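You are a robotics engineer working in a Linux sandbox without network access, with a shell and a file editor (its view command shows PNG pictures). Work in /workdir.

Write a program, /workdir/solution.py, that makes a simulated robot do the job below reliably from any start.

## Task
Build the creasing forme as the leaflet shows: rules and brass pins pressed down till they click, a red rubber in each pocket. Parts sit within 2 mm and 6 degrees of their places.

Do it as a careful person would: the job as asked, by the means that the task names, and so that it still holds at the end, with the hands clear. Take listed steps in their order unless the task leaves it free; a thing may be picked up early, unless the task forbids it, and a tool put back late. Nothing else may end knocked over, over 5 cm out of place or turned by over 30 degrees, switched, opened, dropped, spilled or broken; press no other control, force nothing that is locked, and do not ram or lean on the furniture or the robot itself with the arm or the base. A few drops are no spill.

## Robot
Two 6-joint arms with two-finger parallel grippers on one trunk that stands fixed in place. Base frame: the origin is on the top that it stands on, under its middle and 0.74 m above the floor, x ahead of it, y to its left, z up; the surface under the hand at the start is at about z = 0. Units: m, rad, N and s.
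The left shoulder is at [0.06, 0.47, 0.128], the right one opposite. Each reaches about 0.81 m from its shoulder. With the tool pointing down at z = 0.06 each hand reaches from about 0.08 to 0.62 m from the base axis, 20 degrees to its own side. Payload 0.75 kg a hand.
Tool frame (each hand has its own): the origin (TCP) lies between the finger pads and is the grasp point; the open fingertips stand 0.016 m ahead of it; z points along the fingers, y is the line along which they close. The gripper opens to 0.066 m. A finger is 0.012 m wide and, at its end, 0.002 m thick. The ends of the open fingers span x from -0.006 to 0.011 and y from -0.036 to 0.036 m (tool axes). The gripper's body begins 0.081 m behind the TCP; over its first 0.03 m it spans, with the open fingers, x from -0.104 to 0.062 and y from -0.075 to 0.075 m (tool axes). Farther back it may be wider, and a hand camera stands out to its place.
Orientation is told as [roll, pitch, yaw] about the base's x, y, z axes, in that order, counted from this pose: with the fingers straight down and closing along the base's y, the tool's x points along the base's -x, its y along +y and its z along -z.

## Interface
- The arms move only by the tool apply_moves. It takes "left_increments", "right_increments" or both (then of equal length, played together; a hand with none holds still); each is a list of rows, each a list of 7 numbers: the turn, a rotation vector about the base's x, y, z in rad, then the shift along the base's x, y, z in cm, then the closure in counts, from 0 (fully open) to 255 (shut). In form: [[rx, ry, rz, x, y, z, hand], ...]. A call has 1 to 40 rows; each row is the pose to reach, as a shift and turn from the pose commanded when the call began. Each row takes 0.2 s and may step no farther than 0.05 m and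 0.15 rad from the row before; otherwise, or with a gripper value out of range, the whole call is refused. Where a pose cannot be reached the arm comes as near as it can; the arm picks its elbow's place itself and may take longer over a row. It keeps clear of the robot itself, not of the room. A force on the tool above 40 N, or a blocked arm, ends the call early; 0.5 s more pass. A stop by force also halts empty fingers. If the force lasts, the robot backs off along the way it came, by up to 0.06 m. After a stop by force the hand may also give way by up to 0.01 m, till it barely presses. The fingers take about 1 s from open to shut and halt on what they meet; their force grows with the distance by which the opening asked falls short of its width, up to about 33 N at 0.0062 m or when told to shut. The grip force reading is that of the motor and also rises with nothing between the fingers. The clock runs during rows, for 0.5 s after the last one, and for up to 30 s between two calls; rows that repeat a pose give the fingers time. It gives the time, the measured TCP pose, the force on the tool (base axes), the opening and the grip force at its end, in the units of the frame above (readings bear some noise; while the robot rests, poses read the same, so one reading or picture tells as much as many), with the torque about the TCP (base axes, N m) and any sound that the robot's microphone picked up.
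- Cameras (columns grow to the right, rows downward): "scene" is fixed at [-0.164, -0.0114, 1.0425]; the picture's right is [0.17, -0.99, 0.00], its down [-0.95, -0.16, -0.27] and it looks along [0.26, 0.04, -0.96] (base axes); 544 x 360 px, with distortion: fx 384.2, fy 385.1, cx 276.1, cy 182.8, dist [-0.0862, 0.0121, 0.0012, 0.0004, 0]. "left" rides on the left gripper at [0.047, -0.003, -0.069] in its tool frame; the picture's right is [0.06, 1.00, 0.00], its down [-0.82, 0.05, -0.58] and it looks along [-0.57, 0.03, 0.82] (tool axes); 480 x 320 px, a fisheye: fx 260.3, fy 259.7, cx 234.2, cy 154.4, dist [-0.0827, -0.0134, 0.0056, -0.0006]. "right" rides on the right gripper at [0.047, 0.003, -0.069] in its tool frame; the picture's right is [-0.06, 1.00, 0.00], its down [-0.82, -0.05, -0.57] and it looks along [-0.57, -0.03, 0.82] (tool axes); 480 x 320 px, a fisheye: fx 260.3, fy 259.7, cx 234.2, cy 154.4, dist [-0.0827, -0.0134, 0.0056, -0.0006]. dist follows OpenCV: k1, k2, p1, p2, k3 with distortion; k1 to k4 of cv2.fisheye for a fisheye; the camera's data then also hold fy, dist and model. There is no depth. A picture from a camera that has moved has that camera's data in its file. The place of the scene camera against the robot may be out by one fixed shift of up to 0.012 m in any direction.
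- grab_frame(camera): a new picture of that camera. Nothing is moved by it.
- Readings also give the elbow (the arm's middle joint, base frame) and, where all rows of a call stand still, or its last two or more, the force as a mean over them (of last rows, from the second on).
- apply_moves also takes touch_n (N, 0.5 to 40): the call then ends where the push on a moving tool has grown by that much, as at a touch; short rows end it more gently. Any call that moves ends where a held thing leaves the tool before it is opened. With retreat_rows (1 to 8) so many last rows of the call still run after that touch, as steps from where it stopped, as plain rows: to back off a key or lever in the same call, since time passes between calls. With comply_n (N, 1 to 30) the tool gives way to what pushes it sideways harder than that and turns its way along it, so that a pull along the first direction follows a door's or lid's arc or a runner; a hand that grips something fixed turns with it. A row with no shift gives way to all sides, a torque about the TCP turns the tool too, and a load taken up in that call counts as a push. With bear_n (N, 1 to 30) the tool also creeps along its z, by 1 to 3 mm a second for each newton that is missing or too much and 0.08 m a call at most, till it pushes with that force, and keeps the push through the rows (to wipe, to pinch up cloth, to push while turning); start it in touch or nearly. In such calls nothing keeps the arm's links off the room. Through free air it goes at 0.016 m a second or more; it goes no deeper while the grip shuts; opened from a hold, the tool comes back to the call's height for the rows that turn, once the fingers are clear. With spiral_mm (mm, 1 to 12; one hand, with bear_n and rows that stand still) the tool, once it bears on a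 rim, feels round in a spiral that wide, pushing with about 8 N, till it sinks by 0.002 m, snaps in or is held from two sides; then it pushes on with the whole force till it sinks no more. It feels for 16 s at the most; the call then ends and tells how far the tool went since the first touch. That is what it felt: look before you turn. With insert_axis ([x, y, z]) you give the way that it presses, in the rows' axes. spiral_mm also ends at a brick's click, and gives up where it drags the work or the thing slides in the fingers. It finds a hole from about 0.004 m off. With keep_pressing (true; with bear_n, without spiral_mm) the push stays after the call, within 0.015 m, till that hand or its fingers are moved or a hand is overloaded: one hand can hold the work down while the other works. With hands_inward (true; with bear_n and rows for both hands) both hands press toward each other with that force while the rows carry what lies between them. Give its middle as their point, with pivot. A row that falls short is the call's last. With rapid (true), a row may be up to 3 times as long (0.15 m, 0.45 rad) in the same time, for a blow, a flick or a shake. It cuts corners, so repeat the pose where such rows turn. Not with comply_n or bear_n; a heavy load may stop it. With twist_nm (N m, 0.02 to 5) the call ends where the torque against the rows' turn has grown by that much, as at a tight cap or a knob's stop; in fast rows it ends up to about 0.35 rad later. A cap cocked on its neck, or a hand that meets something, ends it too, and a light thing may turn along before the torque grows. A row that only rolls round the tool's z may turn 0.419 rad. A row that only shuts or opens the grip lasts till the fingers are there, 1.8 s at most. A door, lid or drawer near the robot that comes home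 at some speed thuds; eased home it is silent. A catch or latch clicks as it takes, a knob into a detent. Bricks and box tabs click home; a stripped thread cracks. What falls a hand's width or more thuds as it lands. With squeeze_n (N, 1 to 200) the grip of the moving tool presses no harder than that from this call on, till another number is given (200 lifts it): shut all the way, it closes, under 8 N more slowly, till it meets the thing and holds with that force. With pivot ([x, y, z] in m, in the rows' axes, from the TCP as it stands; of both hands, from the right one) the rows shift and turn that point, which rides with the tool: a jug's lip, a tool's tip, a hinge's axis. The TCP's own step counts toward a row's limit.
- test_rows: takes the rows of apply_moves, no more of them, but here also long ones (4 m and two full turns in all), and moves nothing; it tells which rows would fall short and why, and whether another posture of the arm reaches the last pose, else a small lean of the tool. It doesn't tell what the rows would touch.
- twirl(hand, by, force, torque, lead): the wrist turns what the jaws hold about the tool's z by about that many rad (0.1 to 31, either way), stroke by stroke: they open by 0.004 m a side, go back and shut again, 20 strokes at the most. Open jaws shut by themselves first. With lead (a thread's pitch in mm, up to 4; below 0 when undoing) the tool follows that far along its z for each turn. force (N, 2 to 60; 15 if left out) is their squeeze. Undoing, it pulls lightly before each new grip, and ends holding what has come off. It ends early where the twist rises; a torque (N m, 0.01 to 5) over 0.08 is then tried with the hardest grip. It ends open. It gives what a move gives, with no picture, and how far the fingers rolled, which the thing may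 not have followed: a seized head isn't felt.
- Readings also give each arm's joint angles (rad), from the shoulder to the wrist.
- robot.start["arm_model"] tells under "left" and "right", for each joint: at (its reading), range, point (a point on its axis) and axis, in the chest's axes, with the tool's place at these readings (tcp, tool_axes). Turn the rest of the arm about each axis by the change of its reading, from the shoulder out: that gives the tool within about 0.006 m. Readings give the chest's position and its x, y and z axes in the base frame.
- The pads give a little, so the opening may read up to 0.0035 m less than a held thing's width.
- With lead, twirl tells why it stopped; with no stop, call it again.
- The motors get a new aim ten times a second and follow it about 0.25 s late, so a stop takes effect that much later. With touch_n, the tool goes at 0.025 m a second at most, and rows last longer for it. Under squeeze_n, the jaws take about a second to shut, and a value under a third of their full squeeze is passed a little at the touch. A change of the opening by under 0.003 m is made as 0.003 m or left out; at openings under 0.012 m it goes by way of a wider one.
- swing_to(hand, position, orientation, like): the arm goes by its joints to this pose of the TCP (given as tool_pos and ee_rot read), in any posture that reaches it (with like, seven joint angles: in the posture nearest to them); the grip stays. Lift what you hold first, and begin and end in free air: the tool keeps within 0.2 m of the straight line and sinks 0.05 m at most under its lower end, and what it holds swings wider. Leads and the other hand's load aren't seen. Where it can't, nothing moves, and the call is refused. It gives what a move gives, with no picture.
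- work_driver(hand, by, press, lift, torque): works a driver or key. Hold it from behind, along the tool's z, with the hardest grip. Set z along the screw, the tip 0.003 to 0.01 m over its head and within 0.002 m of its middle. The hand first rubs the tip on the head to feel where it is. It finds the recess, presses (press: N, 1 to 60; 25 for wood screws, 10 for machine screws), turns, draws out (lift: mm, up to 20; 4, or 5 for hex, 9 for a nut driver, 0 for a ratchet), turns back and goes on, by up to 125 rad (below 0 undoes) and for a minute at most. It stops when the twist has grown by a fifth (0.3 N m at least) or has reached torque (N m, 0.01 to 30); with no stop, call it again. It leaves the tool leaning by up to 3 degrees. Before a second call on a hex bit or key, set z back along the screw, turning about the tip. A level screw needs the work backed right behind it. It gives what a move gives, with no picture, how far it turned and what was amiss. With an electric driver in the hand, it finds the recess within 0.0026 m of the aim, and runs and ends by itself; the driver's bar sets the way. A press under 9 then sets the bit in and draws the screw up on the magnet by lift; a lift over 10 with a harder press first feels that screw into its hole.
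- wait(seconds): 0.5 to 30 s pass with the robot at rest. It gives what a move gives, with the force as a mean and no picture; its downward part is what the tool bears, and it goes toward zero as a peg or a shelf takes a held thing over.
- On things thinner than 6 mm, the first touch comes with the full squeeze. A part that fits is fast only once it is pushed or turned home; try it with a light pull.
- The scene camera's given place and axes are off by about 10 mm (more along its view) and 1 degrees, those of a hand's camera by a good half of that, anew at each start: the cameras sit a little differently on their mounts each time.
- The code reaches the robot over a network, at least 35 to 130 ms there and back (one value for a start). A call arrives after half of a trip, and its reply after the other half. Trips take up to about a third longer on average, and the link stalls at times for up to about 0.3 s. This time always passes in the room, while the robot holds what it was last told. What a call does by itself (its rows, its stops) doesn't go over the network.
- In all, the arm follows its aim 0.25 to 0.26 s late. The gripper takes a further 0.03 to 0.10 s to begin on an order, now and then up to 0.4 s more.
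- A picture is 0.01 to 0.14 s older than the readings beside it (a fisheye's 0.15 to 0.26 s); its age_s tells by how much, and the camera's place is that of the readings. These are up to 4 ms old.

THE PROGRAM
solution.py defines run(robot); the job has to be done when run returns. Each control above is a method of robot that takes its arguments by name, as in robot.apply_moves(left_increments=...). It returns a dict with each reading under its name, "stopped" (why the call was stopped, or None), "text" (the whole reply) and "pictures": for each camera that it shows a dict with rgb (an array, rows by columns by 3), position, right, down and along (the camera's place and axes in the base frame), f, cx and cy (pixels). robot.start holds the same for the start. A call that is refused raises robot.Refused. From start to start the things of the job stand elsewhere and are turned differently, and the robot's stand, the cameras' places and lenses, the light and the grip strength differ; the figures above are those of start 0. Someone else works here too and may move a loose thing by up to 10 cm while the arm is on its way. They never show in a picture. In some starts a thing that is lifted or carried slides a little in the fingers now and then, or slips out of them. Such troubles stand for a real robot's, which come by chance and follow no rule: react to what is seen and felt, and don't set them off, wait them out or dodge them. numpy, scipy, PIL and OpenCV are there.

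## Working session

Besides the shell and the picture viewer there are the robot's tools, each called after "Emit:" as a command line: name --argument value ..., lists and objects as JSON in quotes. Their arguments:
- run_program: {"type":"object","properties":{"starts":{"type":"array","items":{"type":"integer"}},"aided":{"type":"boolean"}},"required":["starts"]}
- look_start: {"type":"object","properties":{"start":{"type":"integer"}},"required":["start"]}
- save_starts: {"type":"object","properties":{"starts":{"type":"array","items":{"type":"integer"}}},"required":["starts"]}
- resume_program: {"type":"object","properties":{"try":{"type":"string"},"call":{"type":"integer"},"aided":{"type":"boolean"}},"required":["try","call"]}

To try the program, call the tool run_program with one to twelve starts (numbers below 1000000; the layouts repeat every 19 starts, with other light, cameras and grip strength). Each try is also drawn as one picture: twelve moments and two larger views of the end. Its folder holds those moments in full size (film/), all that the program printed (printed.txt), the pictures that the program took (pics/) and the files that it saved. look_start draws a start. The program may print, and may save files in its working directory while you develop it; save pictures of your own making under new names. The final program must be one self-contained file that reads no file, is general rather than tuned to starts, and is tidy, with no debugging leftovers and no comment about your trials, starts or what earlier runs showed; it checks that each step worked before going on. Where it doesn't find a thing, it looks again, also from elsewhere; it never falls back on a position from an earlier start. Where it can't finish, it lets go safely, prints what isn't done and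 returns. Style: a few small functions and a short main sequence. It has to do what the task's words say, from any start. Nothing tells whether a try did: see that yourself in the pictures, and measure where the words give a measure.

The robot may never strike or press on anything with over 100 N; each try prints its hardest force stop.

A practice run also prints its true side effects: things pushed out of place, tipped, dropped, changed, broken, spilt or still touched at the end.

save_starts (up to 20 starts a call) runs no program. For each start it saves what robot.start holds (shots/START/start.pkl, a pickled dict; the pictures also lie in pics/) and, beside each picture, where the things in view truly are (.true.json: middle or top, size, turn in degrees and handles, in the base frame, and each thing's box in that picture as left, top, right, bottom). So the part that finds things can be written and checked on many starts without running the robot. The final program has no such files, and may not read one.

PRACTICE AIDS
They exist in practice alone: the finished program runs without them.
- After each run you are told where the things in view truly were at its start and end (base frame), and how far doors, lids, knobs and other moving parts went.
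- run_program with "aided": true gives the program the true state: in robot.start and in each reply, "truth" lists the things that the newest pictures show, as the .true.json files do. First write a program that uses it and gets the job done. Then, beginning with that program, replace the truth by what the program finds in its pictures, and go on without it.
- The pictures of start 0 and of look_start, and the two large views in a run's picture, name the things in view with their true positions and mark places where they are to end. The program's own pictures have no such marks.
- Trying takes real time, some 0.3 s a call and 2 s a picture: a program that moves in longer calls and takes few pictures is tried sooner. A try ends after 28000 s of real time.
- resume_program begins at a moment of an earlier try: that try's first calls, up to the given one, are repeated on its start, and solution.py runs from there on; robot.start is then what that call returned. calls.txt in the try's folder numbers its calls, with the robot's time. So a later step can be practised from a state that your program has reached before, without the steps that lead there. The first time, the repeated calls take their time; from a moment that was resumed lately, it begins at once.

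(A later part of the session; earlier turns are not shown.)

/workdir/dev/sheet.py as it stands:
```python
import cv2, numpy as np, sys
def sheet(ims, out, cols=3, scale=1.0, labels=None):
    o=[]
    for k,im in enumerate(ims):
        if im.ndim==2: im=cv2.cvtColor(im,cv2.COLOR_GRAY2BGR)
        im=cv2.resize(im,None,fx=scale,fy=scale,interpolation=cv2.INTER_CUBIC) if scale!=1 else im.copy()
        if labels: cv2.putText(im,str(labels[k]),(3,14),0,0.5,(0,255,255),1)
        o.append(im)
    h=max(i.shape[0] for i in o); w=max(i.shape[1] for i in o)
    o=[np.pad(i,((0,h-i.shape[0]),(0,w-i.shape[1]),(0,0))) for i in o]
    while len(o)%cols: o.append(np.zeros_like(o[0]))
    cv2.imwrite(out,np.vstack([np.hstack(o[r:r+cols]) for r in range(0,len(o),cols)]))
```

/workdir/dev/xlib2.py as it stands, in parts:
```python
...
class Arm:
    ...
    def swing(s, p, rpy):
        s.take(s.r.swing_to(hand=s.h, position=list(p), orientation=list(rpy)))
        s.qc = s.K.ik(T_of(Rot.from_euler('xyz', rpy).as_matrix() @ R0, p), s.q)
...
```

```bash
mkdir -p /workdir/src; cd /workdir; cat > src/10_base.py <<'EOF'
"""Builds the creasing forme: long, medium and short rules, then rubbers, then brass pins."""
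from collections import namedtuple

import cv2
import numpy as np
from scipy import ndimage
from scipy.optimize import least_squares
from scipy.spatial.transform import Rotation

MM, DEG = 0.001, np.pi / 180


class Trouble(Exception):
    """A step did not work out."""


# ---------------------------------------------------------------- poses (4 x 4 matrices)

def pose(turn=(0, 0, 0), shift=(0, 0, 0)):
    T = np.eye(4)
    T[:3, :3] = Rotation.from_rotvec(turn).as_matrix()
    T[:3, 3] = shift
    return T


def at(x=0.0, y=0.0, z=0.0, yaw=0.0):
    return pose((0, 0, yaw), (x, y, z))


def from_axes(axes, origin):
    u, _, v = np.linalg.svd(np.array(axes, float).T)
    T = at(*origin)
    T[:3, :3] = u @ v
    return T


def inv(T):
    return np.linalg.inv(T)


def apply(T, points):
    return np.asarray(points) @ T[:3, :3].T + T[:3, 3]


def gap(start, end):
    """The turn and the shift, in the outer frame, that lead from one pose to another."""
    turn = Rotation.from_matrix(end[:3, :3] @ start[:3, :3].T).as_rotvec()
    return np.r_[turn, end[:3, 3] - start[:3, 3]]


def moved(T, step):
    out = pose(step[:3]) @ T
    out[:3, 3] = T[:3, 3] + step[3:]
    return out


def yaw_of(T):
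    return np.arctan2(T[1, 0], T[0, 0])


def unit(v):
    return v / (np.linalg.norm(v, axis=-1, keepdims=True) + 1e-12)


DOWN = pose((0, np.pi, 0))


# ---------------------------------------------------------------- pictures

class Picture:
    def __init__(self, data):
        self.rgb = data['rgb']
        self.pose = from_axes([data['right'], data['down'], data['along']], data['position'])
        self.focal = np.array([data['f'], data.get('fy', data['f'])])
        self.centre = np.array([data['cx'], data['cy']])
        self.dist = np.array(data.get('dist', np.zeros(5)), float)
        self.fisheye = data.get('model') == 'fisheye'
        linear = cv2.GaussianBlur((self.rgb.astype(np.float32) / 255) ** 2.2, (0, 0), 0.6)
        self.light = linear[..., 0]
        self.warmth = linear[..., 0] - linear[..., 2]
        self.free = np.ones(self.rgb.shape[:2], np.uint8)

    def pixels(self, points):
        """Where points, given in the camera's frame, appear."""
        k = self.dist
        if self.fisheye:
            r = np.hypot(points[..., 0], points[..., 1]) + 1e-12
            t = np.minimum(np.arctan2(r, points[..., 2]), 1.5)
            flat = points[..., :2] * (t * np.polyval([*k[3::-1], 1], t * t) / r)[..., None]
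        else:
            x, y = np.moveaxis(points[..., :2] / np.maximum(points[..., 2:], 1e-3), -1, 0)
            r2 = np.minimum(x * x + y * y, 2)
            gain = np.polyval([k[4], k[1], k[0], 1], r2)
            flat = np.stack([x * gain + 2 * k[2] * x * y + k[3] * (r2 + 2 * x * x),
                             y * gain + 2 * k[3] * x * y + k[2] * (r2 + 2 * y * y)], -1)
        return flat * self.focal + self.centre

    def sample(self, image, pixels, outside=0.0):
        return ndimage.map_coordinates(image, [pixels[..., 1], pixels[..., 0]], order=1, cval=outside)

    def hide(self, pixels, margin=4):
        outline = [np.int32(np.clip(pixels, -2000, 2000))]
        cv2.fillPoly(self.free, outline, 0)
        cv2.polylines(self.free, outline, True, 0, 2 * margin)


# ---------------------------------------------------------------- fitting edge models
# An edge model is an array of samples: a point, the edge's direction, and the way to its brighter side.

def edge(a, b, brighter, step=3 * MM, trim=1 * MM):
    a, b = np.array(a, float), np.array(b, float)
    length = np.linalg.norm(b - a)
    count = max(1, int((length - 2 * trim) / step))
    along = trim + (np.arange(count) + 0.5) / count * (length - 2 * trim)
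    return np.array([[a + unit(b - a) * s, unit(b - a), brighter] for s in along])


def rectangle(T, length, width, sign=1, step=3 * MM):
    """The rim of a dark patch in the plane z = 0 of T, or with sign -1 of a bright one."""
    corners = apply(T, np.array([[1, -1, 0], [1, 1, 0], [-1, 1, 0], [-1, -1, 0]]) * [length / 2, width / 2, 0])
    return np.vstack([edge(a, b, sign * np.cross(unit(b - a), T[:3, 2]), step)
                      for a, b in zip(corners, np.roll(corners, -1, 0))])


def circle(T, radius, sign=1):
    angles = np.arange(20) * np.pi / 10
    out = np.c_[np.cos(angles), np.sin(angles), 0 * angles] @ T[:3, :3].T
    return np.stack([T[:3, 3] + radius * out, np.cross(T[:3, 2], out), sign * out], 1)


def find_edges(pic, image, T, model, reach, contrast=0.012):
    """Searches across each sample for a step up in the image; gives its place, normal, and what was in view and found."""
    points = apply(T, model[:, 0])
    here = pic.pixels(points)
    along, bright = (pic.pixels(points + 1e-4 * model[:, k] @ T[:3, :3].T) - here for k in (1, 2))
    along = unit(along)
    normal = np.c_[-along[:, 1], along[:, 0]]
    normal *= np.sign((normal * bright).sum(1))[:, None]
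    offsets = np.arange(-reach - 1, reach + 1.1, 0.5)
    line = here[:, None] + normal[:, None] * offsets[:, None]
    profile = sum(pic.sample(image, line + k * along[:, None], np.nan) for k in (-1, 0, 1)) / 3
    slope, offsets = np.nan_to_num(profile[:, 2:] - profile[:, :-2]), offsets[1:-1]
    peak = (slope[:, 1:-1] >= slope[:, :-2]) & (slope[:, 1:-1] >= slope[:, 2:])
    best = 1 + np.argmax(peak * slope[:, 1:-1] * np.exp(-0.5 * (offsets[1:-1] / reach) ** 2), 1)
    a, b, c = (slope[np.arange(len(best)), best + k] for k in (-1, 0, 1))
    found = here + normal * (offsets[best] + np.clip(0.25 * (a - c) / (a - 2 * b + c - 1e-9), -0.25, 0.25))[:, None]
    in_view = pic.sample(pic.free, here) > 0
    return found, normal, in_view, in_view & (b >= a) & (b >= c) & (b > contrast) & (pic.sample(pic.free, found) > 0)


Fit = namedtuple('Fit', 'pose hits share')


def fit_pose(pic, image, guess, model, spread, reaches=(8, 5, 3, 2)):
    """Pose of a model in the camera's frame; spread is the guess's doubt (rad, m) about a point in mid view."""
    T, pivot, total = guess, np.array([0, 0, 0.1]), np.zeros(6)
    prior = np.diag(1 / np.repeat(spread, 3) ** 2)
    for reach in reaches:
        found, normal, in_view, good = find_edges(pic, image, T, model, reach)
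        for _ in range(4):
            points = apply(T, model[:, 0])
            here = pic.pixels(points)
            miss = ((here - found) * normal).sum(1)
            slope = np.stack([((pic.pixels(points + 1e-6 * e) - here) * normal).sum(1) / 1e-6 for e in np.eye(3)], 1)
            J = np.c_[np.cross(points - pivot, slope), slope]
            weight = good / (1 + (miss / (0.35 * reach)) ** 2) ** 2 / reach
            step = -np.linalg.solve(J.T @ (J * weight[:, None]) + prior, J.T @ (weight * miss) + prior @ total)
            T, total = pose(step[:3], pivot + step[3:]) @ at(*-pivot) @ T, total + step
    hits = good & (abs(miss) < 1)
    return Fit(T, hits, hits.sum() / max(in_view.sum(), 40))
EOF
cat > src/20_things.py <<'EOF'


# ---------------------------------------------------------------- the things, as the leaflet and the racks have them

Kind = namedtuple('Kind', 'name size proud')
LONG = Kind('long rule', np.array([84, 3, 23]) * MM, 11 * MM)
MEDIUM = Kind('medium rule', np.array([54, 3, 23]) * MM, 11 * MM)
SHORT = Kind('short rule', np.array([34, 3, 23]) * MM, 11 * MM)
RUBBER = Kind('rubber', np.array([28, 16, 18]) * MM, 12 * MM)
PIN = Kind('brass pin', np.array([10, 10, 23]) * MM, 11 * MM)
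RULES = (LONG, MEDIUM, SHORT)
BOARD_TOP, RACK_PROUD = 20 * MM, 13 * MM


class Seat:
    """A slot, pocket or hole: its middle on the board's top, with x along its length."""

    def __init__(self, kind, x, y, yaw=0, full=False):
        self.kind, self.pose, self.full = kind, at(x * MM, y * MM, 0, yaw * DEG), full


class Board:
    """The forme or a rack. Each arm keeps its own idea of where the board's top lies."""

    def __init__(self, name, size, seats, proud=None):
        self.name, self.size, self.seats, self.proud, self.pose = name, np.array(size) * MM, seats, proud, {}

    def top_of(self, seat):
        return seat.pose @ at(z=self.proud or seat.kind.proud)

    def model(self, without=None):
        parts = [rectangle(at(), *self.size, sign=-1, step=4 * MM)]
        for seat in self.seats:
            length, width, _ = seat.kind.size
            play = 0.9 * MM if seat.kind is RUBBER else 0.4 * MM
            if seat is without or seat.full and seat.kind not in RULES:
                continue
            if seat.full:
                parts.append(rectangle(self.top_of(seat), length, width))
            elif seat.kind is PIN:
                parts.append(circle(seat.pose, width / 2))
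            else:
                parts.append(rectangle(seat.pose, length + play, width + play))
        return np.vstack(parts)


def make_boards():
    forme = Board('forme', (270, 216),
                  [Seat(LONG, x, 0, 90) for x in (60, 0, -40, -100)]
                  + [Seat(MEDIUM, x, y) for x, y in ((-70, 85), (-70, 47), (30, -85), (30, -47))]
                  + [Seat(SHORT, x, y) for x in (-20, 80) for y in (47, -47)]
                  + [Seat(RUBBER, x, 0, 90) for x in (-70, -20, 30, 80)]
                  + [Seat(PIN, x, y) for x, y in ((119, 18), (100, -88), (-85, -88))])
    rows = (-54, -18, 18, 54)
    long_rack = Board('rack of long rules', (150, 150),
                      [Seat(LONG, x, 25, 90, True) for x in rows] + [Seat(PIN, x, -51, 0, True) for x in (-45, 0, 45)],
                      RACK_PROUD)
    short_rack = Board('rack of short rules', (150, 150),
                       [Seat(kind, x, y, 0, True) for kind, x in ((MEDIUM, -30), (SHORT, 44)) for y in rows], RACK_PROUD)
    return forme, [long_rack, short_rack]


# Outer, end and inner edge of a finger (tool frame, y from its pad), each with the way off the finger.
FINGER = np.array([[[6.3, 2.2, 15], [11.45, 14.45, -12], [0, 1000, 0]],
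                   [[5, -0.2, 16], [-4, -0.1, 16.35], [0, -1000, 0]],
                   [[-5.6, 0.3, 12], [-22.9, 5.15, -35], [0, -1000, 0]]]) * MM


def finger_model(opening):
    return np.vstack([edge((a + [0, opening / 2, 0]) * mirror, (b + [0, opening / 2, 0]) * mirror, off * mirror, 1 * MM, 0)
                      for mirror in np.array([[1, 1, 1], [1, -1, 1]]) for a, b, off in FINGER])


def finger_outline(opening, side):
    corners = np.array([[16, 90, -26], [16, 25, -25], [6.3, 0, 17], [-5, 0, 17], [-40, 9, -70], [-40, 90, -70]]) * MM
    corners = (corners + [0, opening / 2, 0]) * [1, side, 1]
    return np.vstack([np.linspace(a, b, 8) for a, b in zip(corners, np.roll(corners, -1, 0))])


def box_points(size):
    """Points on the edges of a part, in its own frame: the origin is the middle of its top."""
    return np.array([[x, y, z] for x in np.linspace(-0.5, 0.5, 5) for y in (-0.5, 0.5) for z in (0, -1)]) * size
EOF
cat > src/30_arm.py <<'EOF'


# ---------------------------------------------------------------- an arm

JOINTS = [0, 1, 3, 4, 5, 6]
PLAY = np.array([1.8, 0, 4.5, 1.5, 2.5, 3]) * 0.001
FULL_OPENING = 66 * MM


class Arm:
    """Moves one arm and sees with its camera. Poses are true ones: the readings, corrected by what the camera saw."""

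    def __init__(self, robot, side):
        model, chest = robot.start['arm_model'][side], np.array(robot.start['chest position'])
        self.robot, self.side, self.grip, self.held = robot, side, 0, None
        self.home, self.range = np.array(model['at'])[JOINTS], np.array(model['range'])[JOINTS]
        self.axes, self.points = unit(np.array(model['axis'])[JOINTS]), np.array(model['point'])[JOINTS] + chest
        self.home_tool = from_axes(model['tool_axes'], model['tcp'] + chest)
        self.shoulder = self.points[1]
        self.offsets = np.zeros(6)
        self.read(robot.start)
        self.aim = self.joints.copy()
        self.camera = inv(self.forward(self.joints)) @ Picture(robot.start['pictures'][side]).pose

    def read(self, reply):
        self.reply = reply
        self.joints = np.array(reply[self.side + '_joint angles'])[JOINTS]
        self.force = np.array(reply[self.side + '_ft_force'])
        self.opening = reply[self.side + '_opening']

    def forward(self, joints, jacobian=False):
        T, axes, points = np.eye(4), [], []
        turns = Rotation.from_rotvec(self.axes * (joints - self.home)[:, None]).as_matrix()
        for axis, point, turn in zip(self.axes, self.points, turns):
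            axes.append(T[:3, :3] @ axis)
            points.append(apply(T, point))
            T[:3, 3] += T[:3, :3] @ (point - turn @ point)
            T[:3, :3] = T[:3, :3] @ turn
        T = T @ self.home_tool
        return (T, np.hstack([axes, np.cross(axes, T[:3, 3] - points)]).T) if jacobian else T

    def solve(self, target, seed):
        """The joint readings, near the seed, that truly put the tool at the target; None if there are none."""
        joints = seed + self.offsets
        for _ in range(40):
            T, J = self.forward(joints, True)
            error = gap(T, target)
            if abs(error).max() < 1e-5:
                joints = joints - self.offsets
                return joints if (abs(joints - self.range.mean(1)) < np.diff(self.range)[:, 0] / 2 - 0.04).all() else None
            step = np.linalg.solve(J.T @ J + 1e-6 * np.eye(6), J.T @ error)
            joints = joints + step / max(1, abs(step).max() / 0.4)
        return None

    @property
    def tool(self):
        return self.forward(self.joints + self.offsets)

    def play(self, path, **options):
        """Sends joint aims, one a row."""
        for first in range(0, len(path), 40):
            start = self.forward(self.aim)
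            rows = [[*(gap(start, self.forward(q)) * [1, 1, 1, 100, 100, 100]).tolist(), self.grip]
                    for q in path[first:first + 40]]
            self.aim = path[first + len(rows) - 1]
            self.read(self.robot.apply_moves(**{self.side + '_increments': rows}, **options))

    def line(self, target, step=35 * MM):
        start = self.forward(self.aim + self.offsets)
        way = gap(start, target)
        count = int(np.ceil(max(np.linalg.norm(way[:3]) / 0.13, np.linalg.norm(way[3:]) / step, 1)))
        path = [self.aim]
        for k in range(1, count + 1):
            path.append(self.solve(moved(start, way * k / count), path[-1]))
            if path[-1] is None:
                raise Trouble('a pose is out of reach')
        return path[1:]

    def go(self, target, rest=2, step=35 * MM, **options):
        path = self.line(target, step)
        self.play(path + path[-1:] * rest, **options)

    def set_opening(self, width, rest=1, **options):
        self.grip = int(round(255 * (1 - width / FULL_OPENING)))
        self.play([self.aim] * rest, **options)

    def look(self, masked=True):
        pic = Picture(self.robot.grab_frame(camera=self.side)['pictures'][self.side])
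        rows, columns = np.indices(pic.free.shape)
        pic.free[np.hypot(columns - pic.centre[0], rows - pic.centre[1]) > 0.88 * pic.focal[0]] = 0
        if masked:
            for side in (1, -1):
                pic.hide(pic.pixels(apply(inv(self.camera), finger_outline(self.opening, side))))
        pic.pose = self.tool @ self.camera
        return pic
EOF
cat > dev/harness.py <<'EOF'


import pickle as _pk, time as _tm
_OUT = open('out.txt', 'w')
def say(*a):
    with np.printoptions(precision=2, suppress=True, linewidth=220): print(*a, file=_OUT, flush=True)
def show(v): return np.r_[np.degrees(v[:3]), np.array(v[3:]) * 1000]
class Spy:
    def __init__(s, robot):
        s._r = robot; s.start = robot.start; s.Refused = robot.Refused; s.f = open('calls.pkl', 'wb'); s.n = 0
        _pk.dump(('start', {}, robot.start), s.f)
    def __getattr__(s, name):
        def call(**kw):
            r = getattr(s._r, name)(**kw); s.n += 1; _pk.dump((name, kw, r), s.f); s.f.flush(); return r
        return call
def note(**kw):
    _pk.dump(('note', kw, None), SPY[0].f); SPY[0].f.flush()
SPY = []
def spy(robot):
    SPY.append(Spy(robot)); return SPY[0]
EOF
cat > dev/lib.py <<'EOF'
import glob, pickle, sys
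for f in sorted(glob.glob('/workdir/src/*.py')): exec(compile(open(f).read(), f, 'exec'))
from sheet import sheet
np.set_printoptions(precision=2, suppress=True, linewidth=200)
def show(v): return np.r_[np.degrees(v[:3]), np.array(v[3:]) * 1000]
def load(run):
    out = []; f = open(glob.glob(f'/workdir/runs/{run}*/calls.pkl')[0], 'rb')
    while True:
        try: out.append(pickle.load(f))
        except Exception: return out
def draw(pic, T, model, ok=None, scale=2, im=None, mask=False):
    if im is None:
        im = pic.rgb[:, :, ::-1].copy()
        if mask: im[pic.free == 0] = im[pic.free == 0] // 2 + np.uint8([60, 0, 0])
        im = cv2.resize(im, None, fx=scale, fy=scale, interpolation=cv2.INTER_CUBIC)
    P = model[:, 0] if model.ndim == 3 else model
    for k, u in enumerate(pic.pixels(apply(T, P))):
        u = (u + .5) * scale - .5
        if abs(u).max() < 3000: cv2.circle(im, (int(u[0] * 16), int(u[1] * 16)), 14, (0, 255, 0) if ok is None or ok[k] else (0, 0, 255), -1, cv2.LINE_AA, 4)
    return im
EOF
cat > dev/t1.py <<'EOF'
import sys; sys.path.insert(0,'/workdir/dev')
from lib import *
import time
L=pickle.load(open('runs/003_start0/log.pkl','rb')); Ts=pickle.load(open('dev/f_T.pkl','rb')); X=pickle.load(open('dev/X0.pkl','rb'))
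forme,racks=make_boards(); M=forme.model(); ims=[]
def pic(l):
    p=Picture(l[2]['pictures'][l[1]])
    for s in (1,-1): p.hide(p.pixels(apply(X[l[1]],finger_outline(l[3][l[1]+'_opening'],s))))
    return p
for l,T in zip(L[6:14],Ts):
    p=pic(l); t=time.time()
    a=fit_pose(p,p.light,T,M,(.05,.01)); b=fit_pose(p,p.warmth,T,M,(.05,.01))
    print(a.hits.sum(),b.hits.sum(),round(a.share,2),round(b.share,2),show(gap(inv(a.pose)@X['left'],inv(b.pose)@X['left'])),time.time()-t)
ims.append(draw(p,b.pose,M,b.hits,mask=True))
for i,r,P0 in ((15,0,at(.264,.313,.02,-99*DEG)),(16,1,at(.251,-.284,.02,-108*DEG)),(17,1,at(.251,-.284,.02,-108*DEG)),(18,1,at(.251,-.284,.02,-108*DEG)),(19,1,at(.251,-.284,.02,-108*DEG))):
    p=pic(L[i]); M=racks[r].model()
    b=max((fit_pose(p,p.warmth,inv(p.pose)@at(x,y)@P0,M,(.06,.02),(16,12,8,5,3,2)) for x in (-.02,0,.02) for y in (-.02,0,.02)),key=lambda f:f.hits.sum())
    print(b.share,show(gap(P0,p.pose@b.pose))); ims.append(draw(p,b.pose,M,b.hits,mask=True))
sheet([i[:440,120:840] for i in ims],'v/a.png',3)
EOF
python3 dev/t1.py
```

```text
544 544 1.0 1.0 [ 0.06  0.   -0.    0.   -0.22  0.08] 0.033262014389038086
657 657 0.99 0.99 [-0.02 -0.01  0.   -0.08  0.05  0.06] 0.0331876277923584
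655 655 1.0 1.0 [-0.   -0.01 -0.   -0.04  0.    0.05] 0.036289215087890625
643 643 1.0 1.0 [ 0.   -0.01  0.   -0.04 -0.02  0.03] 0.035696983337402344
496 495 0.98 0.98 [ 0.03  0.02  0.01  0.01 -0.06  0.04] 0.03526616096496582
519 519 1.0 1.0 [ 0.01 -0.   -0.   -0.01 -0.02  0.02] 0.03488492965698242
223 221 0.54 0.54 [ 0.03  0.01  0.02 -0.01 -0.11  0.04] 0.033067941665649414
416 417 0.99 0.99 [ 0.05  0.   -0.    0.   -0.08  0.03] 0.030416011810302734
0.7355371900826446 [-2.95  2.97  6.51  6.7  -9.87 -1.32]
0.7928802588996764 [ 0.32  3.   -1.43 -8.73  1.05  2.57]
0.6282527881040892 [-0.41  3.54 -1.77 -3.73  1.55 -0.  ]
0.6614173228346457 [ 0.95  1.76 -2.03  1.6  -5.18  1.26]
0.7259615384615384 [ 0.4   2.49 -2.01  1.04 -3.5   1.22]
```

View /workdir/v/a.png

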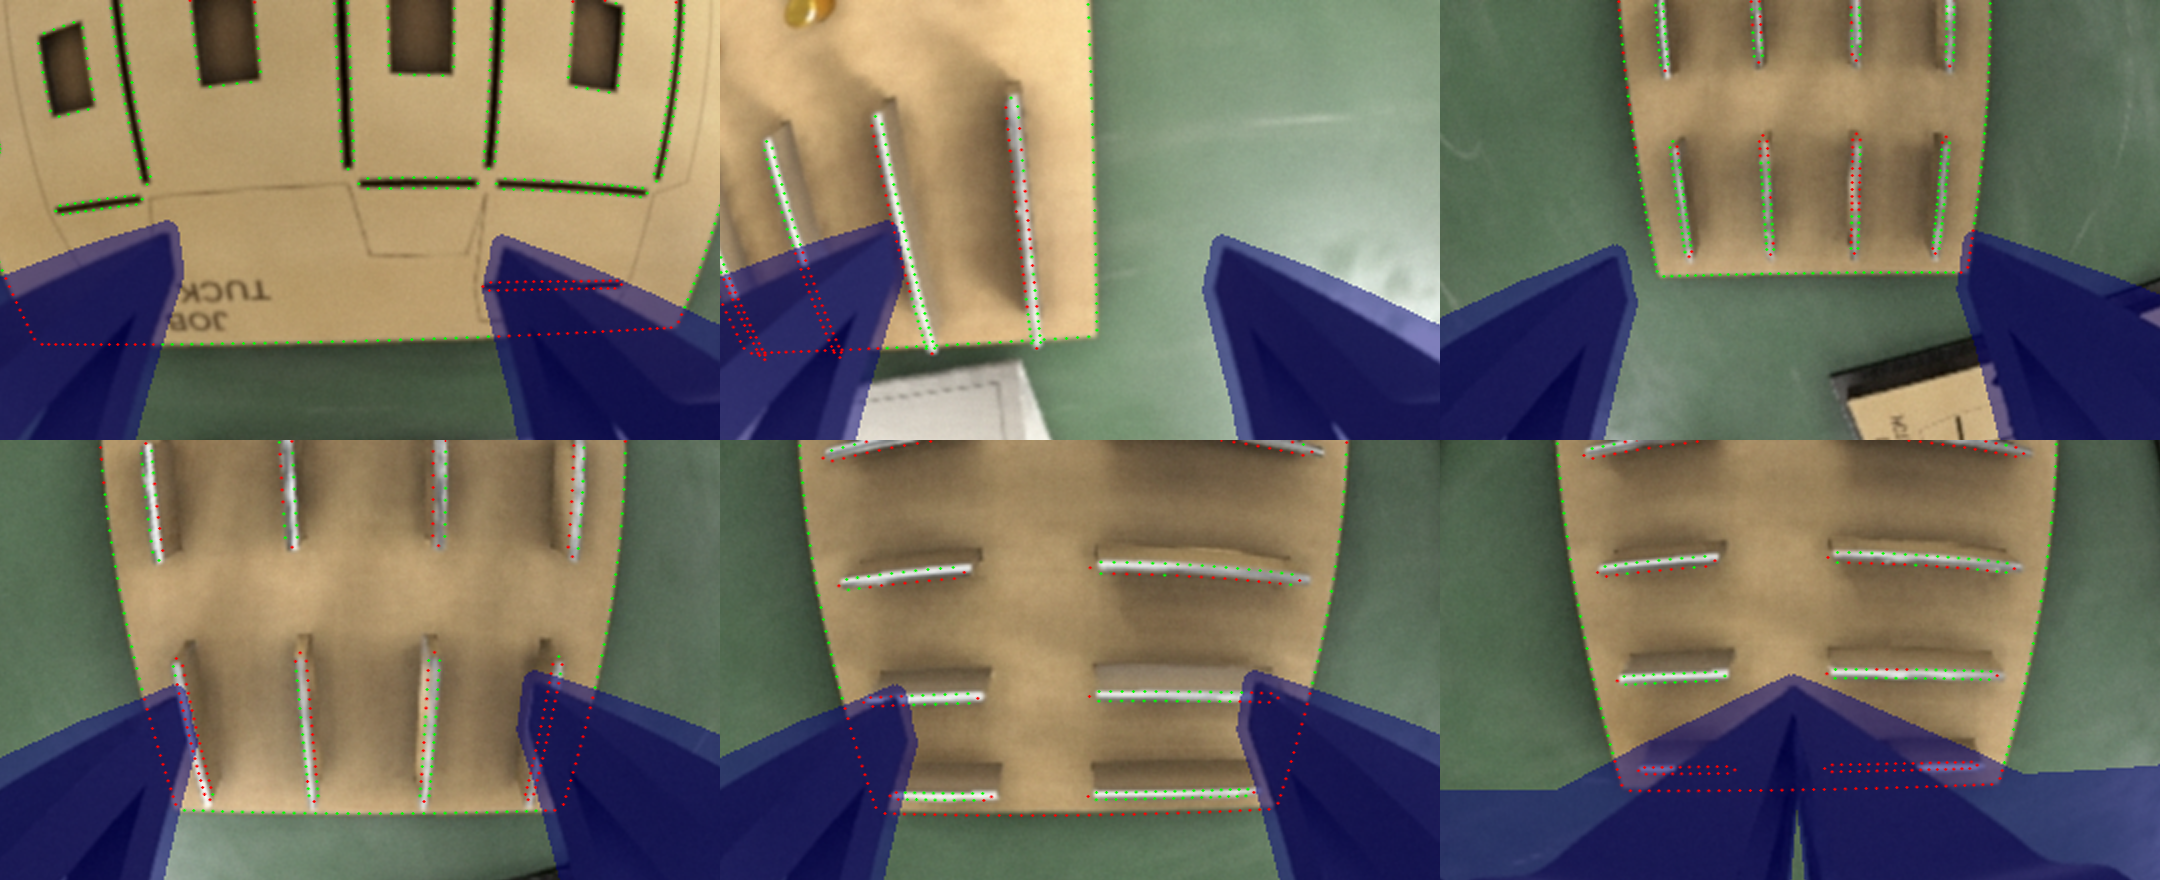

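```bash
cd /workdir; cat > src/40_find.py <<'EOF'


# ---------------------------------------------------------------- finding things

CELL = 3 * MM
GRID = np.stack(np.meshgrid(np.arange(-0.15, 0.75, CELL), np.arange(-0.6, 0.6, CELL), 0), -1)[:, :, 0]
WIDE = (16, 12, 8, 5, 3, 2)


def colours(pic):
    r, g, b = np.moveaxis(cv2.GaussianBlur(pic.rgb, (0, 0), 0.7).astype(np.float32) + 4, -1, 0)
    wood = (r > 1.06 * g) & (r < 1.6 * g) & (r > 1.25 * b) & (r > 70) & (b > 0.3 * r)
    green = (g > 1.06 * r) & (g > 1.04 * b)
    red = (r > 1.7 * g) & (r > 1.7 * b) & (r > 50)
    return [(mask & (pic.free > 0)).astype(np.float32) for mask in (wood, green, red)]


def spot_boards(pic, size, count, avoid=()):
    """Rough poses, best first, of wooden rectangles of this size on the green top."""
    pixels = pic.pixels(apply(inv(pic.pose) @ at(z=BOARD_TOP), GRID))
    wood, green = (pic.sample(mask, pixels) for mask in colours(pic)[:2])
    half = int(np.hypot(*size) / 2 / CELL) + 8
    u, v = np.meshgrid(*[np.arange(-half, half + 1) * CELL] * 2)
    yaws, scores = np.arange(0, 90 if size[0] == size[1] else 180, 3) * DEG, []
    for a in yaws:
        out = np.maximum(abs(u * np.cos(a) + v * np.sin(a)) - size[0] / 2, abs(v * np.cos(a) - u * np.sin(a)) - size[1] / 2)
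        body, rim, ring = (m / m.sum() for m in (out < 0, (out < 0) & (out > -15 * MM), (out > 3 * MM) & (out < 20 * MM)))
        scores.append(cv2.filter2D(wood, -1, (body + rim) / 2 - ring, borderType=cv2.BORDER_CONSTANT)
                      - cv2.filter2D(green, -1, (body + rim) / 2, borderType=cv2.BORDER_CONSTANT))
    scores, found = np.array(scores), []
    for T, radius in avoid:
        scores[:, np.linalg.norm(GRID[..., :2] - T[:2, 3], axis=-1) < radius] = -1
    while len(found) < count and scores.max() > 0.25:
        a, i, j = np.unravel_index(scores.argmax(), scores.shape)
        found.append(at(*GRID[i, j, :2], BOARD_TOP, yaws[a]))
        scores[:, np.linalg.norm(GRID - GRID[i, j], axis=-1) < 0.12] = -1
    return found


def best_fit(pic, image, guesses, model, spread):
    return max((fit_pose(pic, image, guess, model, spread, WIDE) for guess in guesses), key=lambda fit: fit.hits.sum())


def nearby(T, step):
    return [at(x * step, y * step) @ T for x in (0, -1, 1) for y in (0, -1, 1)]


def heading(arm, point):
    """The yaw at which the hand's camera looks away from the shoulder."""
    return np.arctan2(*(point[:2] - arm.shoulder[:2])[::-1])


def viewpoint(arm, point, distance, turn=0.0):
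    """A reachable tool pose from which the camera sees the point, above the fingers in its picture."""
    bearing = heading(arm, point)
    for lean in np.arange(-15, 41, 5) * DEG:
        T = at(*point, bearing) @ pose((0, -lean, 0)) @ at(yaw=turn) @ DOWN @ at(47 * MM - 0.35 * distance, 0, 69 * MM - 0.94 * distance)
        if arm.reaches(T):
            return T
    raise Trouble('no view of a thing is within reach')


def survey(arm, board, rough):
    """Looks at a board from above and finds its pose, whichever way round it lies."""
    arm.travel(viewpoint(arm, rough[:3, 3], 0.27))
    pic = arm.look()
    spots = [T for T in spot_boards(pic, board.size, 3) if np.linalg.norm(gap(T, rough)[3:]) < 0.15]
    turns = np.arange(0, 360, 90 if board.size[0] == board.size[1] else 180) * DEG
    guesses = [inv(pic.pose) @ T @ at(yaw=turn) for spot in spots[:1] + [rough] for T in nearby(spot, 12 * MM)[:5] for turn in turns]
    fit = best_fit(pic, pic.warmth, guesses, board.model(), (4 * DEG, 30 * MM))
    note(what='survey', pic=pic.pose, fit=fit, board=board.name)
    say('survey', board.name, fit.hits.sum(), fit.share, show(gap(at(), pic.pose @ fit.pose)))
    if fit.share < 0.55:
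        raise Trouble(f'the {board.name} is not where it seemed to be')
    board.pose[arm] = pic.pose @ fit.pose
    return fit.pose


def sight(arm, board, pic=None, wide=False, without=None):
    """Brings the arm's idea of a board's pose up to date from one picture."""
    pic = pic or arm.look()
    model, guess = board.model(without), board.pose[arm]
    fit = fit_pose(pic, pic.warmth, inv(pic.pose) @ guess, model, (1 * DEG, 4 * MM))
    if fit.share < 0.7 or wide:
        guesses = [inv(pic.pose) @ T for T in nearby(guess, 10 * MM)]
        fit = max(fit, best_fit(pic, pic.warmth, guesses, model, (2 * DEG, 20 * MM)), key=lambda f: f.hits.sum())
    note(what='sight', pic=pic.pose, fit=fit, board=board.name, model=model, camera=arm.camera)
    say('  sight', board.name, fit.hits.sum(), '%.2f' % fit.share, show(gap(arm.tool, guess @ inv(fit.pose) @ inv(arm.camera))))
    if fit.share < 0.45:
        raise Trouble(f'the {board.name} was not seen')
    board.pose[arm] = pic.pose @ fit.pose
    return fit.pose


def calibrate(arm, forme, rough):
    """Finds the camera's place on the gripper from the fingers, and the joints' offsets from views of the forme."""
    arm.grip = 100
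    seen = survey(arm, forme, rough)
    views = [(arm.joints, seen)]
    for turn, distance, shift in ((0, 0.17, 0.03), (-50, 0.2, 0.06), (50, 0.2, 0.06), (0, 0.2, 0.12)):
        middle = forme.pose[arm][:3, 3]
        arm.go(viewpoint(arm, middle + shift * unit(arm.shoulder - middle) * [1, 1, 0], distance, turn * DEG))
        if len(views) == 1:
            pic = arm.look(masked=False)
            fit = best_fit(pic, pic.light, nearby(inv(arm.camera), 6 * MM), finger_model(arm.opening), (0.6 * DEG, 8 * MM))
            note(what='fingers', fit=fit, camera=arm.camera)
            say('fingers', fit.hits.sum(), fit.share, show(gap(arm.camera, inv(fit.pose))))
            if fit.share < 0.4:
                raise Trouble('the fingers were not seen')
            arm.camera = inv(fit.pose)
            forme.pose[arm] = arm.forward(views[0][0]) @ arm.camera @ seen
        views.append((arm.joints, sight(arm, forme, wide=True)))

    def misses(v):
        level = at(v[6], v[7], BOARD_TOP, v[8])
        errors = [gap(arm.forward(q + v[:6]), level @ inv(T) @ inv(arm.camera)) for q, T in views]
        return np.r_[(errors / np.repeat([0.2 * DEG, 1 * MM], 3)).ravel(), v[:6] / (3 * DEG), (v[6:8] - rough[:2, 3]) / 0.02]

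    start = forme.pose[arm]
    best = least_squares(misses, np.r_[np.zeros(6), start[:2, 3], yaw_of(start)], loss='soft_l1').x
    say('offsets', np.degrees(best[:6]), best[6:8] * 1000, np.degrees(best[8])); say(misses(best)[:-8].reshape(-1, 6))
    arm.offsets, forme.pose[arm] = best[:6], at(best[6], best[7], BOARD_TOP, best[8])
EOF
python3 - <<'EOF'
p='/workdir/src/30_arm.py'; s=open(p).read()
s=s.replace('''    def play(self''','''    def seed(self, target):
        """Joint angles from which to solve for a pose: elbow up, wrist not flipped."""
        bearing = np.arctan2(*(target[:2, 3] - self.shoulder[:2])[::-1])
        facing = np.arctan2(*(self.points[4, :2] - self.shoulder[:2])[::-1])
        roll = (yaw_of(target @ DOWN) - bearing + np.pi) % (2 * np.pi) - np.pi
        return np.array([self.home[0] + self.axes[0, 2] * (bearing - facing), 0.3, 1.6, 0, 1.2, np.sign(self.axes[5, 2]) * roll])

    def reaches(self, target):
        joints = self.solve(target, self.seed(target))
        return joints is not None and joints[2] > STRETCHED

    def travel(self, target):
        """Goes to a pose above the work by turning the joints, on a path that stays above it."""
        goal = self.solve(target, self.seed(target))
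        if goal is None:
            raise Trouble('a pose is out of reach')
        for count in range(1, 200):
            path = np.linspace(self.aim, goal, count + 1)
            poses = [self.forward(q) for q in path]
            steps = np.array([gap(a, b) for a, b in zip(poses, poses[1:])])
            if np.linalg.norm(steps[:, :3], axis=1).max() < 0.14 and np.linalg.norm(steps[:, 3:], axis=1).max() < 40 * MM:
                break
        self.play(list(path[1:]) + [goal] * 2)

    def play(self''')
s=s.replace("FULL_OPENING = 66 * MM","FULL_OPENING = 66 * MM\nSTRETCHED = 0.55")
open(p,'w').write(s)
EOF
cat > dev/mk.sh <<'EOF'
#!/bin/bash
cd /workdir; cat src/*.py dev/harness.py "$@" > solution.py; python3 -c "import ast;ast.parse(open('solution.py').read())"
EOF
cat > dev/e4.py <<'EOF'
def run(robot):
    robot = spy(robot)
    arms = [Arm(robot, s) for s in ('left', 'right')]
    forme, racks = make_boards()
    for a in arms:
        p = a.shoulder + [0.27, -np.sign(a.shoulder[1]) * 0.1, 0.13]
        a.travel(at(*p, heading(a, p)) @ DOWN)
    pic = Picture(robot.grab_frame(camera='scene')['pictures']['scene'])
    rough = spot_boards(pic, forme.size, 1)[0]
    spots = spot_boards(pic, racks[0].size, 2, [(rough, 0.17)])
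    spots.sort(key=lambda T: -T[1, 3])
    for a, rack, spot in zip(arms, racks, spots):
        calibrate(a, forme, rough)
        survey(a, rack, spot)
        for d, turn in ((.2, -60), (.2, 0), (.2, 60), (.16, 100), (.16, 30), (.16, -30)):
            a.travel(viewpoint(a, rack.pose[a][:3, 3], d, turn * DEG)); sight(a, rack)
    a, rack = arms[0], racks[0]
    seat = rack.seats[0]
    a.set_opening(20 * MM)
    for h in (50, 25, 12, 0, 0):
        top = rack.pose[a] @ rack.top_of(seat)
        T = top @ at(z=(16 - 8 + h) * MM) @ DOWN
        if h == 50: a.travel(T)
        else:
            d = a.solve(T, a.joints) - a.joints; a.play([a.aim + d * k for k in (.5, 1, 1, 1)])
        sight(a, rack)
        say(h, show(gap(inv(top) @ T, inv(rack.pose[a] @ rack.top_of(seat)) @ a.tool)), a.force)
    a.set_opening(0, 3); say(a.reply['text']); sight(a, rack)
    for k in range(5):
        a.go(at(z=12 * MM) @ a.forward(a.aim + a.offsets), step=6 * MM); say(a.force, a.opening); a.look()
    say(a.reply['text'])
    seat = forme.seats[2]
    a.travel(forme.pose[a] @ seat.pose @ at(z=90 * MM) @ DOWN)
    a.go(forme.pose[a] @ seat.pose @ at(z=60 * MM) @ DOWN); sight(a, forme)
    b = arms[1]
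    b.travel(at(*(forme.pose[b] @ seat.pose)[:3, 3], np.pi / 2) @ at(-.13, 0, .06) @ pose((0, -25 * DEG, 0)) @ DOWN); b.look()
    b.travel(viewpoint(b, racks[1].pose[b][:3, 3], .25))
    say('calls', robot.n)
EOF
dev/mk.sh dev/e4.py; python3 -c "
import sys; sys.path.insert(0,'dev')
from lib import *
class R: start=pickle.load(open('shots/0/start.pkl','rb'))
for s in ('left','right'):
    a=Arm(R,s)
    for r in (.25,.35,.45,.55,.58,.59,.6):
        p=a.shoulder+[r,0,-.08]; T=at(*p,.5)@DOWN; print(s,r,a.seed(T),a.solve(T,a.seed(T)))
"
```

```text
left 0.25 [0.  0.3 1.6 0.  1.2 0.5] [-0.   -0.15  2.39  0.    0.9   0.5 ]
left 0.35 [0.  0.3 1.6 0.  1.2 0.5] [-0.    0.14  2.02  0.    0.97  0.5 ]
left 0.45 [0.  0.3 1.6 0.  1.2 0.5] [-0.    0.43  1.58  0.    1.13  0.5 ]
left 0.55 [0.  0.3 1.6 0.  1.2 0.5] [-0.    0.79  0.95  0.    1.4   0.5 ]
left 0.58 [0.  0.3 1.6 0.  1.2 0.5] [-0.    0.96  0.62  0.    1.56  0.5 ]
left 0.59 [0.  0.3 1.6 0.  1.2 0.5] [-0.    1.06  0.42  0.    1.66  0.5 ]
left 0.6 [0.  0.3 1.6 0.  1.2 0.5] None
right 0.25 [ 0.   0.3  1.6  0.   1.2 -0.5] [ 0.   -0.15  2.39 -0.    0.9  -0.5 ]
right 0.35 [ 0.   0.3  1.6  0.   1.2 -0.5] [ 0.    0.14  2.02 -0.    0.97 -0.5 ]
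right 0.45 [ 0.   0.3  1.6  0.   1.2 -0.5] [ 0.    0.43  1.58 -0.    1.13 -0.5 ]
right 0.55 [ 0.   0.3  1.6  0.   1.2 -0.5] [ 0.    0.79  0.95 -0.    1.4  -0.5 ]
right 0.58 [ 0.   0.3  1.6  0.   1.2 -0.5] [ 0.    0.96  0.62 -0.    1.56 -0.5 ]
right 0.59 [ 0.   0.3  1.6  0.   1.2 -0.5] [ 0.    1.06  0.42 -0.    1.66 -0.5 ]
right 0.6 [ 0.   0.3  1.6  0.   1.2 -0.5] None
```

Emit:
run_program --starts '[0]' --aided true

```text
start 0: the program crashed; ended at 10 s after 5 calls; force stops 0; side effects: none; picture: runs/007_start0/film.png
truly, at the start (base frame, m): ejection rubber middle [0.04, -0.094, 0.009], turned -118.0 degrees; ejection rubber middle [0.039, -0.155, 0.009], turned -115.0 degrees; ejection rubber middle [-0.01, -0.278, 0.009], turned -51.0 degrees; ejection rubber middle [-0.005, -0.334, 0.009], turned -84.0 degrees; long creasing rule middle [0.297, 0.363, 0.022], turned -99.0 degrees; long creasing rule middle [0.292, 0.327, 0.022], turned -99.0 degrees; long creasing rule middle [0.286, 0.291, 0.022], turned -99.0 degrees; long creasing rule middle [0.281, 0.256, 0.022], turned -99.0 degrees; medium creasing rule middle [0.209, -0.238, 0.022], turned -108.0 degrees; medium creasing rule middle [0.243, -0.25, 0.022], turned -108.0 degrees; medium creasing rule middle [0.277, -0.261, 0.022], turned -108.0 degrees; medium creasing rule middle [0.312, -0.272, 0.022], turned -108.0 degrees; short creasing rule middle [0.186, -0.309, 0.022], turned -108.0 degrees; short creasing rule middle [0.22, -0.32, 0.022], turned -108.0 degrees; short creasing rule middle [0.254, -0.331, 0.022], turned -108.0 degrees; short creasing rule middle [0.289, -0.342, 0.022], turned -108.0 degrees
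truly, at the end (base frame, m): ejection rubber middle [0.04, -0.094, 0.009], turned -118.0 degrees; ejection rubber middle [0.039, -0.155, 0.009], turned -115.0 degrees; ejection rubber middle [-0.01, -0.278, 0.009], turned -51.0 degrees; ejection rubber middle [-0.005, -0.334, 0.009], turned -84.0 degrees; long creasing rule middle [0.297, 0.363, 0.022], turned -99.0 degrees; long creasing rule middle [0.292, 0.327, 0.022], turned -99.0 degrees; long creasing rule middle [0.286, 0.291, 0.022], turned -99.0 degrees; long creasing rule middle [0.281, 0.256, 0.022], turned -99.0 degrees; medium creasing rule middle [0.209, -0.238, 0.022], turned -108.0 degrees; medium creasing rule middle [0.243, -0.25, 0.022], turned -108.0 degrees; medium creasing rule middle [0.277, -0.261, 0.022], turned -108.0 degrees; medium creasing rule middle [0.312, -0.272, 0.022], turned -108.0 degrees; short creasing rule middle [0.186, -0.309, 0.022], turned -108.0 degrees; short creasing rule middle [0.22, -0.32, 0.022], turned -108.0 degrees; short creasing rule middle [0.254, -0.331, 0.022], turned -108.0 degrees; short creasing rule middle [0.289, -0.342, 0.022], turned -108.0 degrees
Traceback (most recent call last):
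  File "solution.py", line 527, in run
    calibrate(a, forme, rough)
    ~~~~~~~~~^^^^^^^^^^^^^^^^^
  File "solution.py", line 470, in calibrate
    seen = survey(arm, forme, rough)
  File "solution.py", line 443, in survey
    note(what='survey', pic=pic.pose, fit=fit, board=board.name)
    ~~~~^^^^^^^^^^^^^^^^^^^^^^^^^^^^^^^^^^^^^^^^^^^^^^^^^^^^^^^^
  File "solution.py", line 511, in note
    _pk.dump(('note', kw, None), SPY[0].f); SPY[0].f.flush()
    ~~~~~~~~^^^^^^^^^^^^^^^^^^^^^^^^^^^^^^
_pickle.PicklingError: Can't pickle <class '<run_path>.Fit'>: import of module '<run_path>' failed
```

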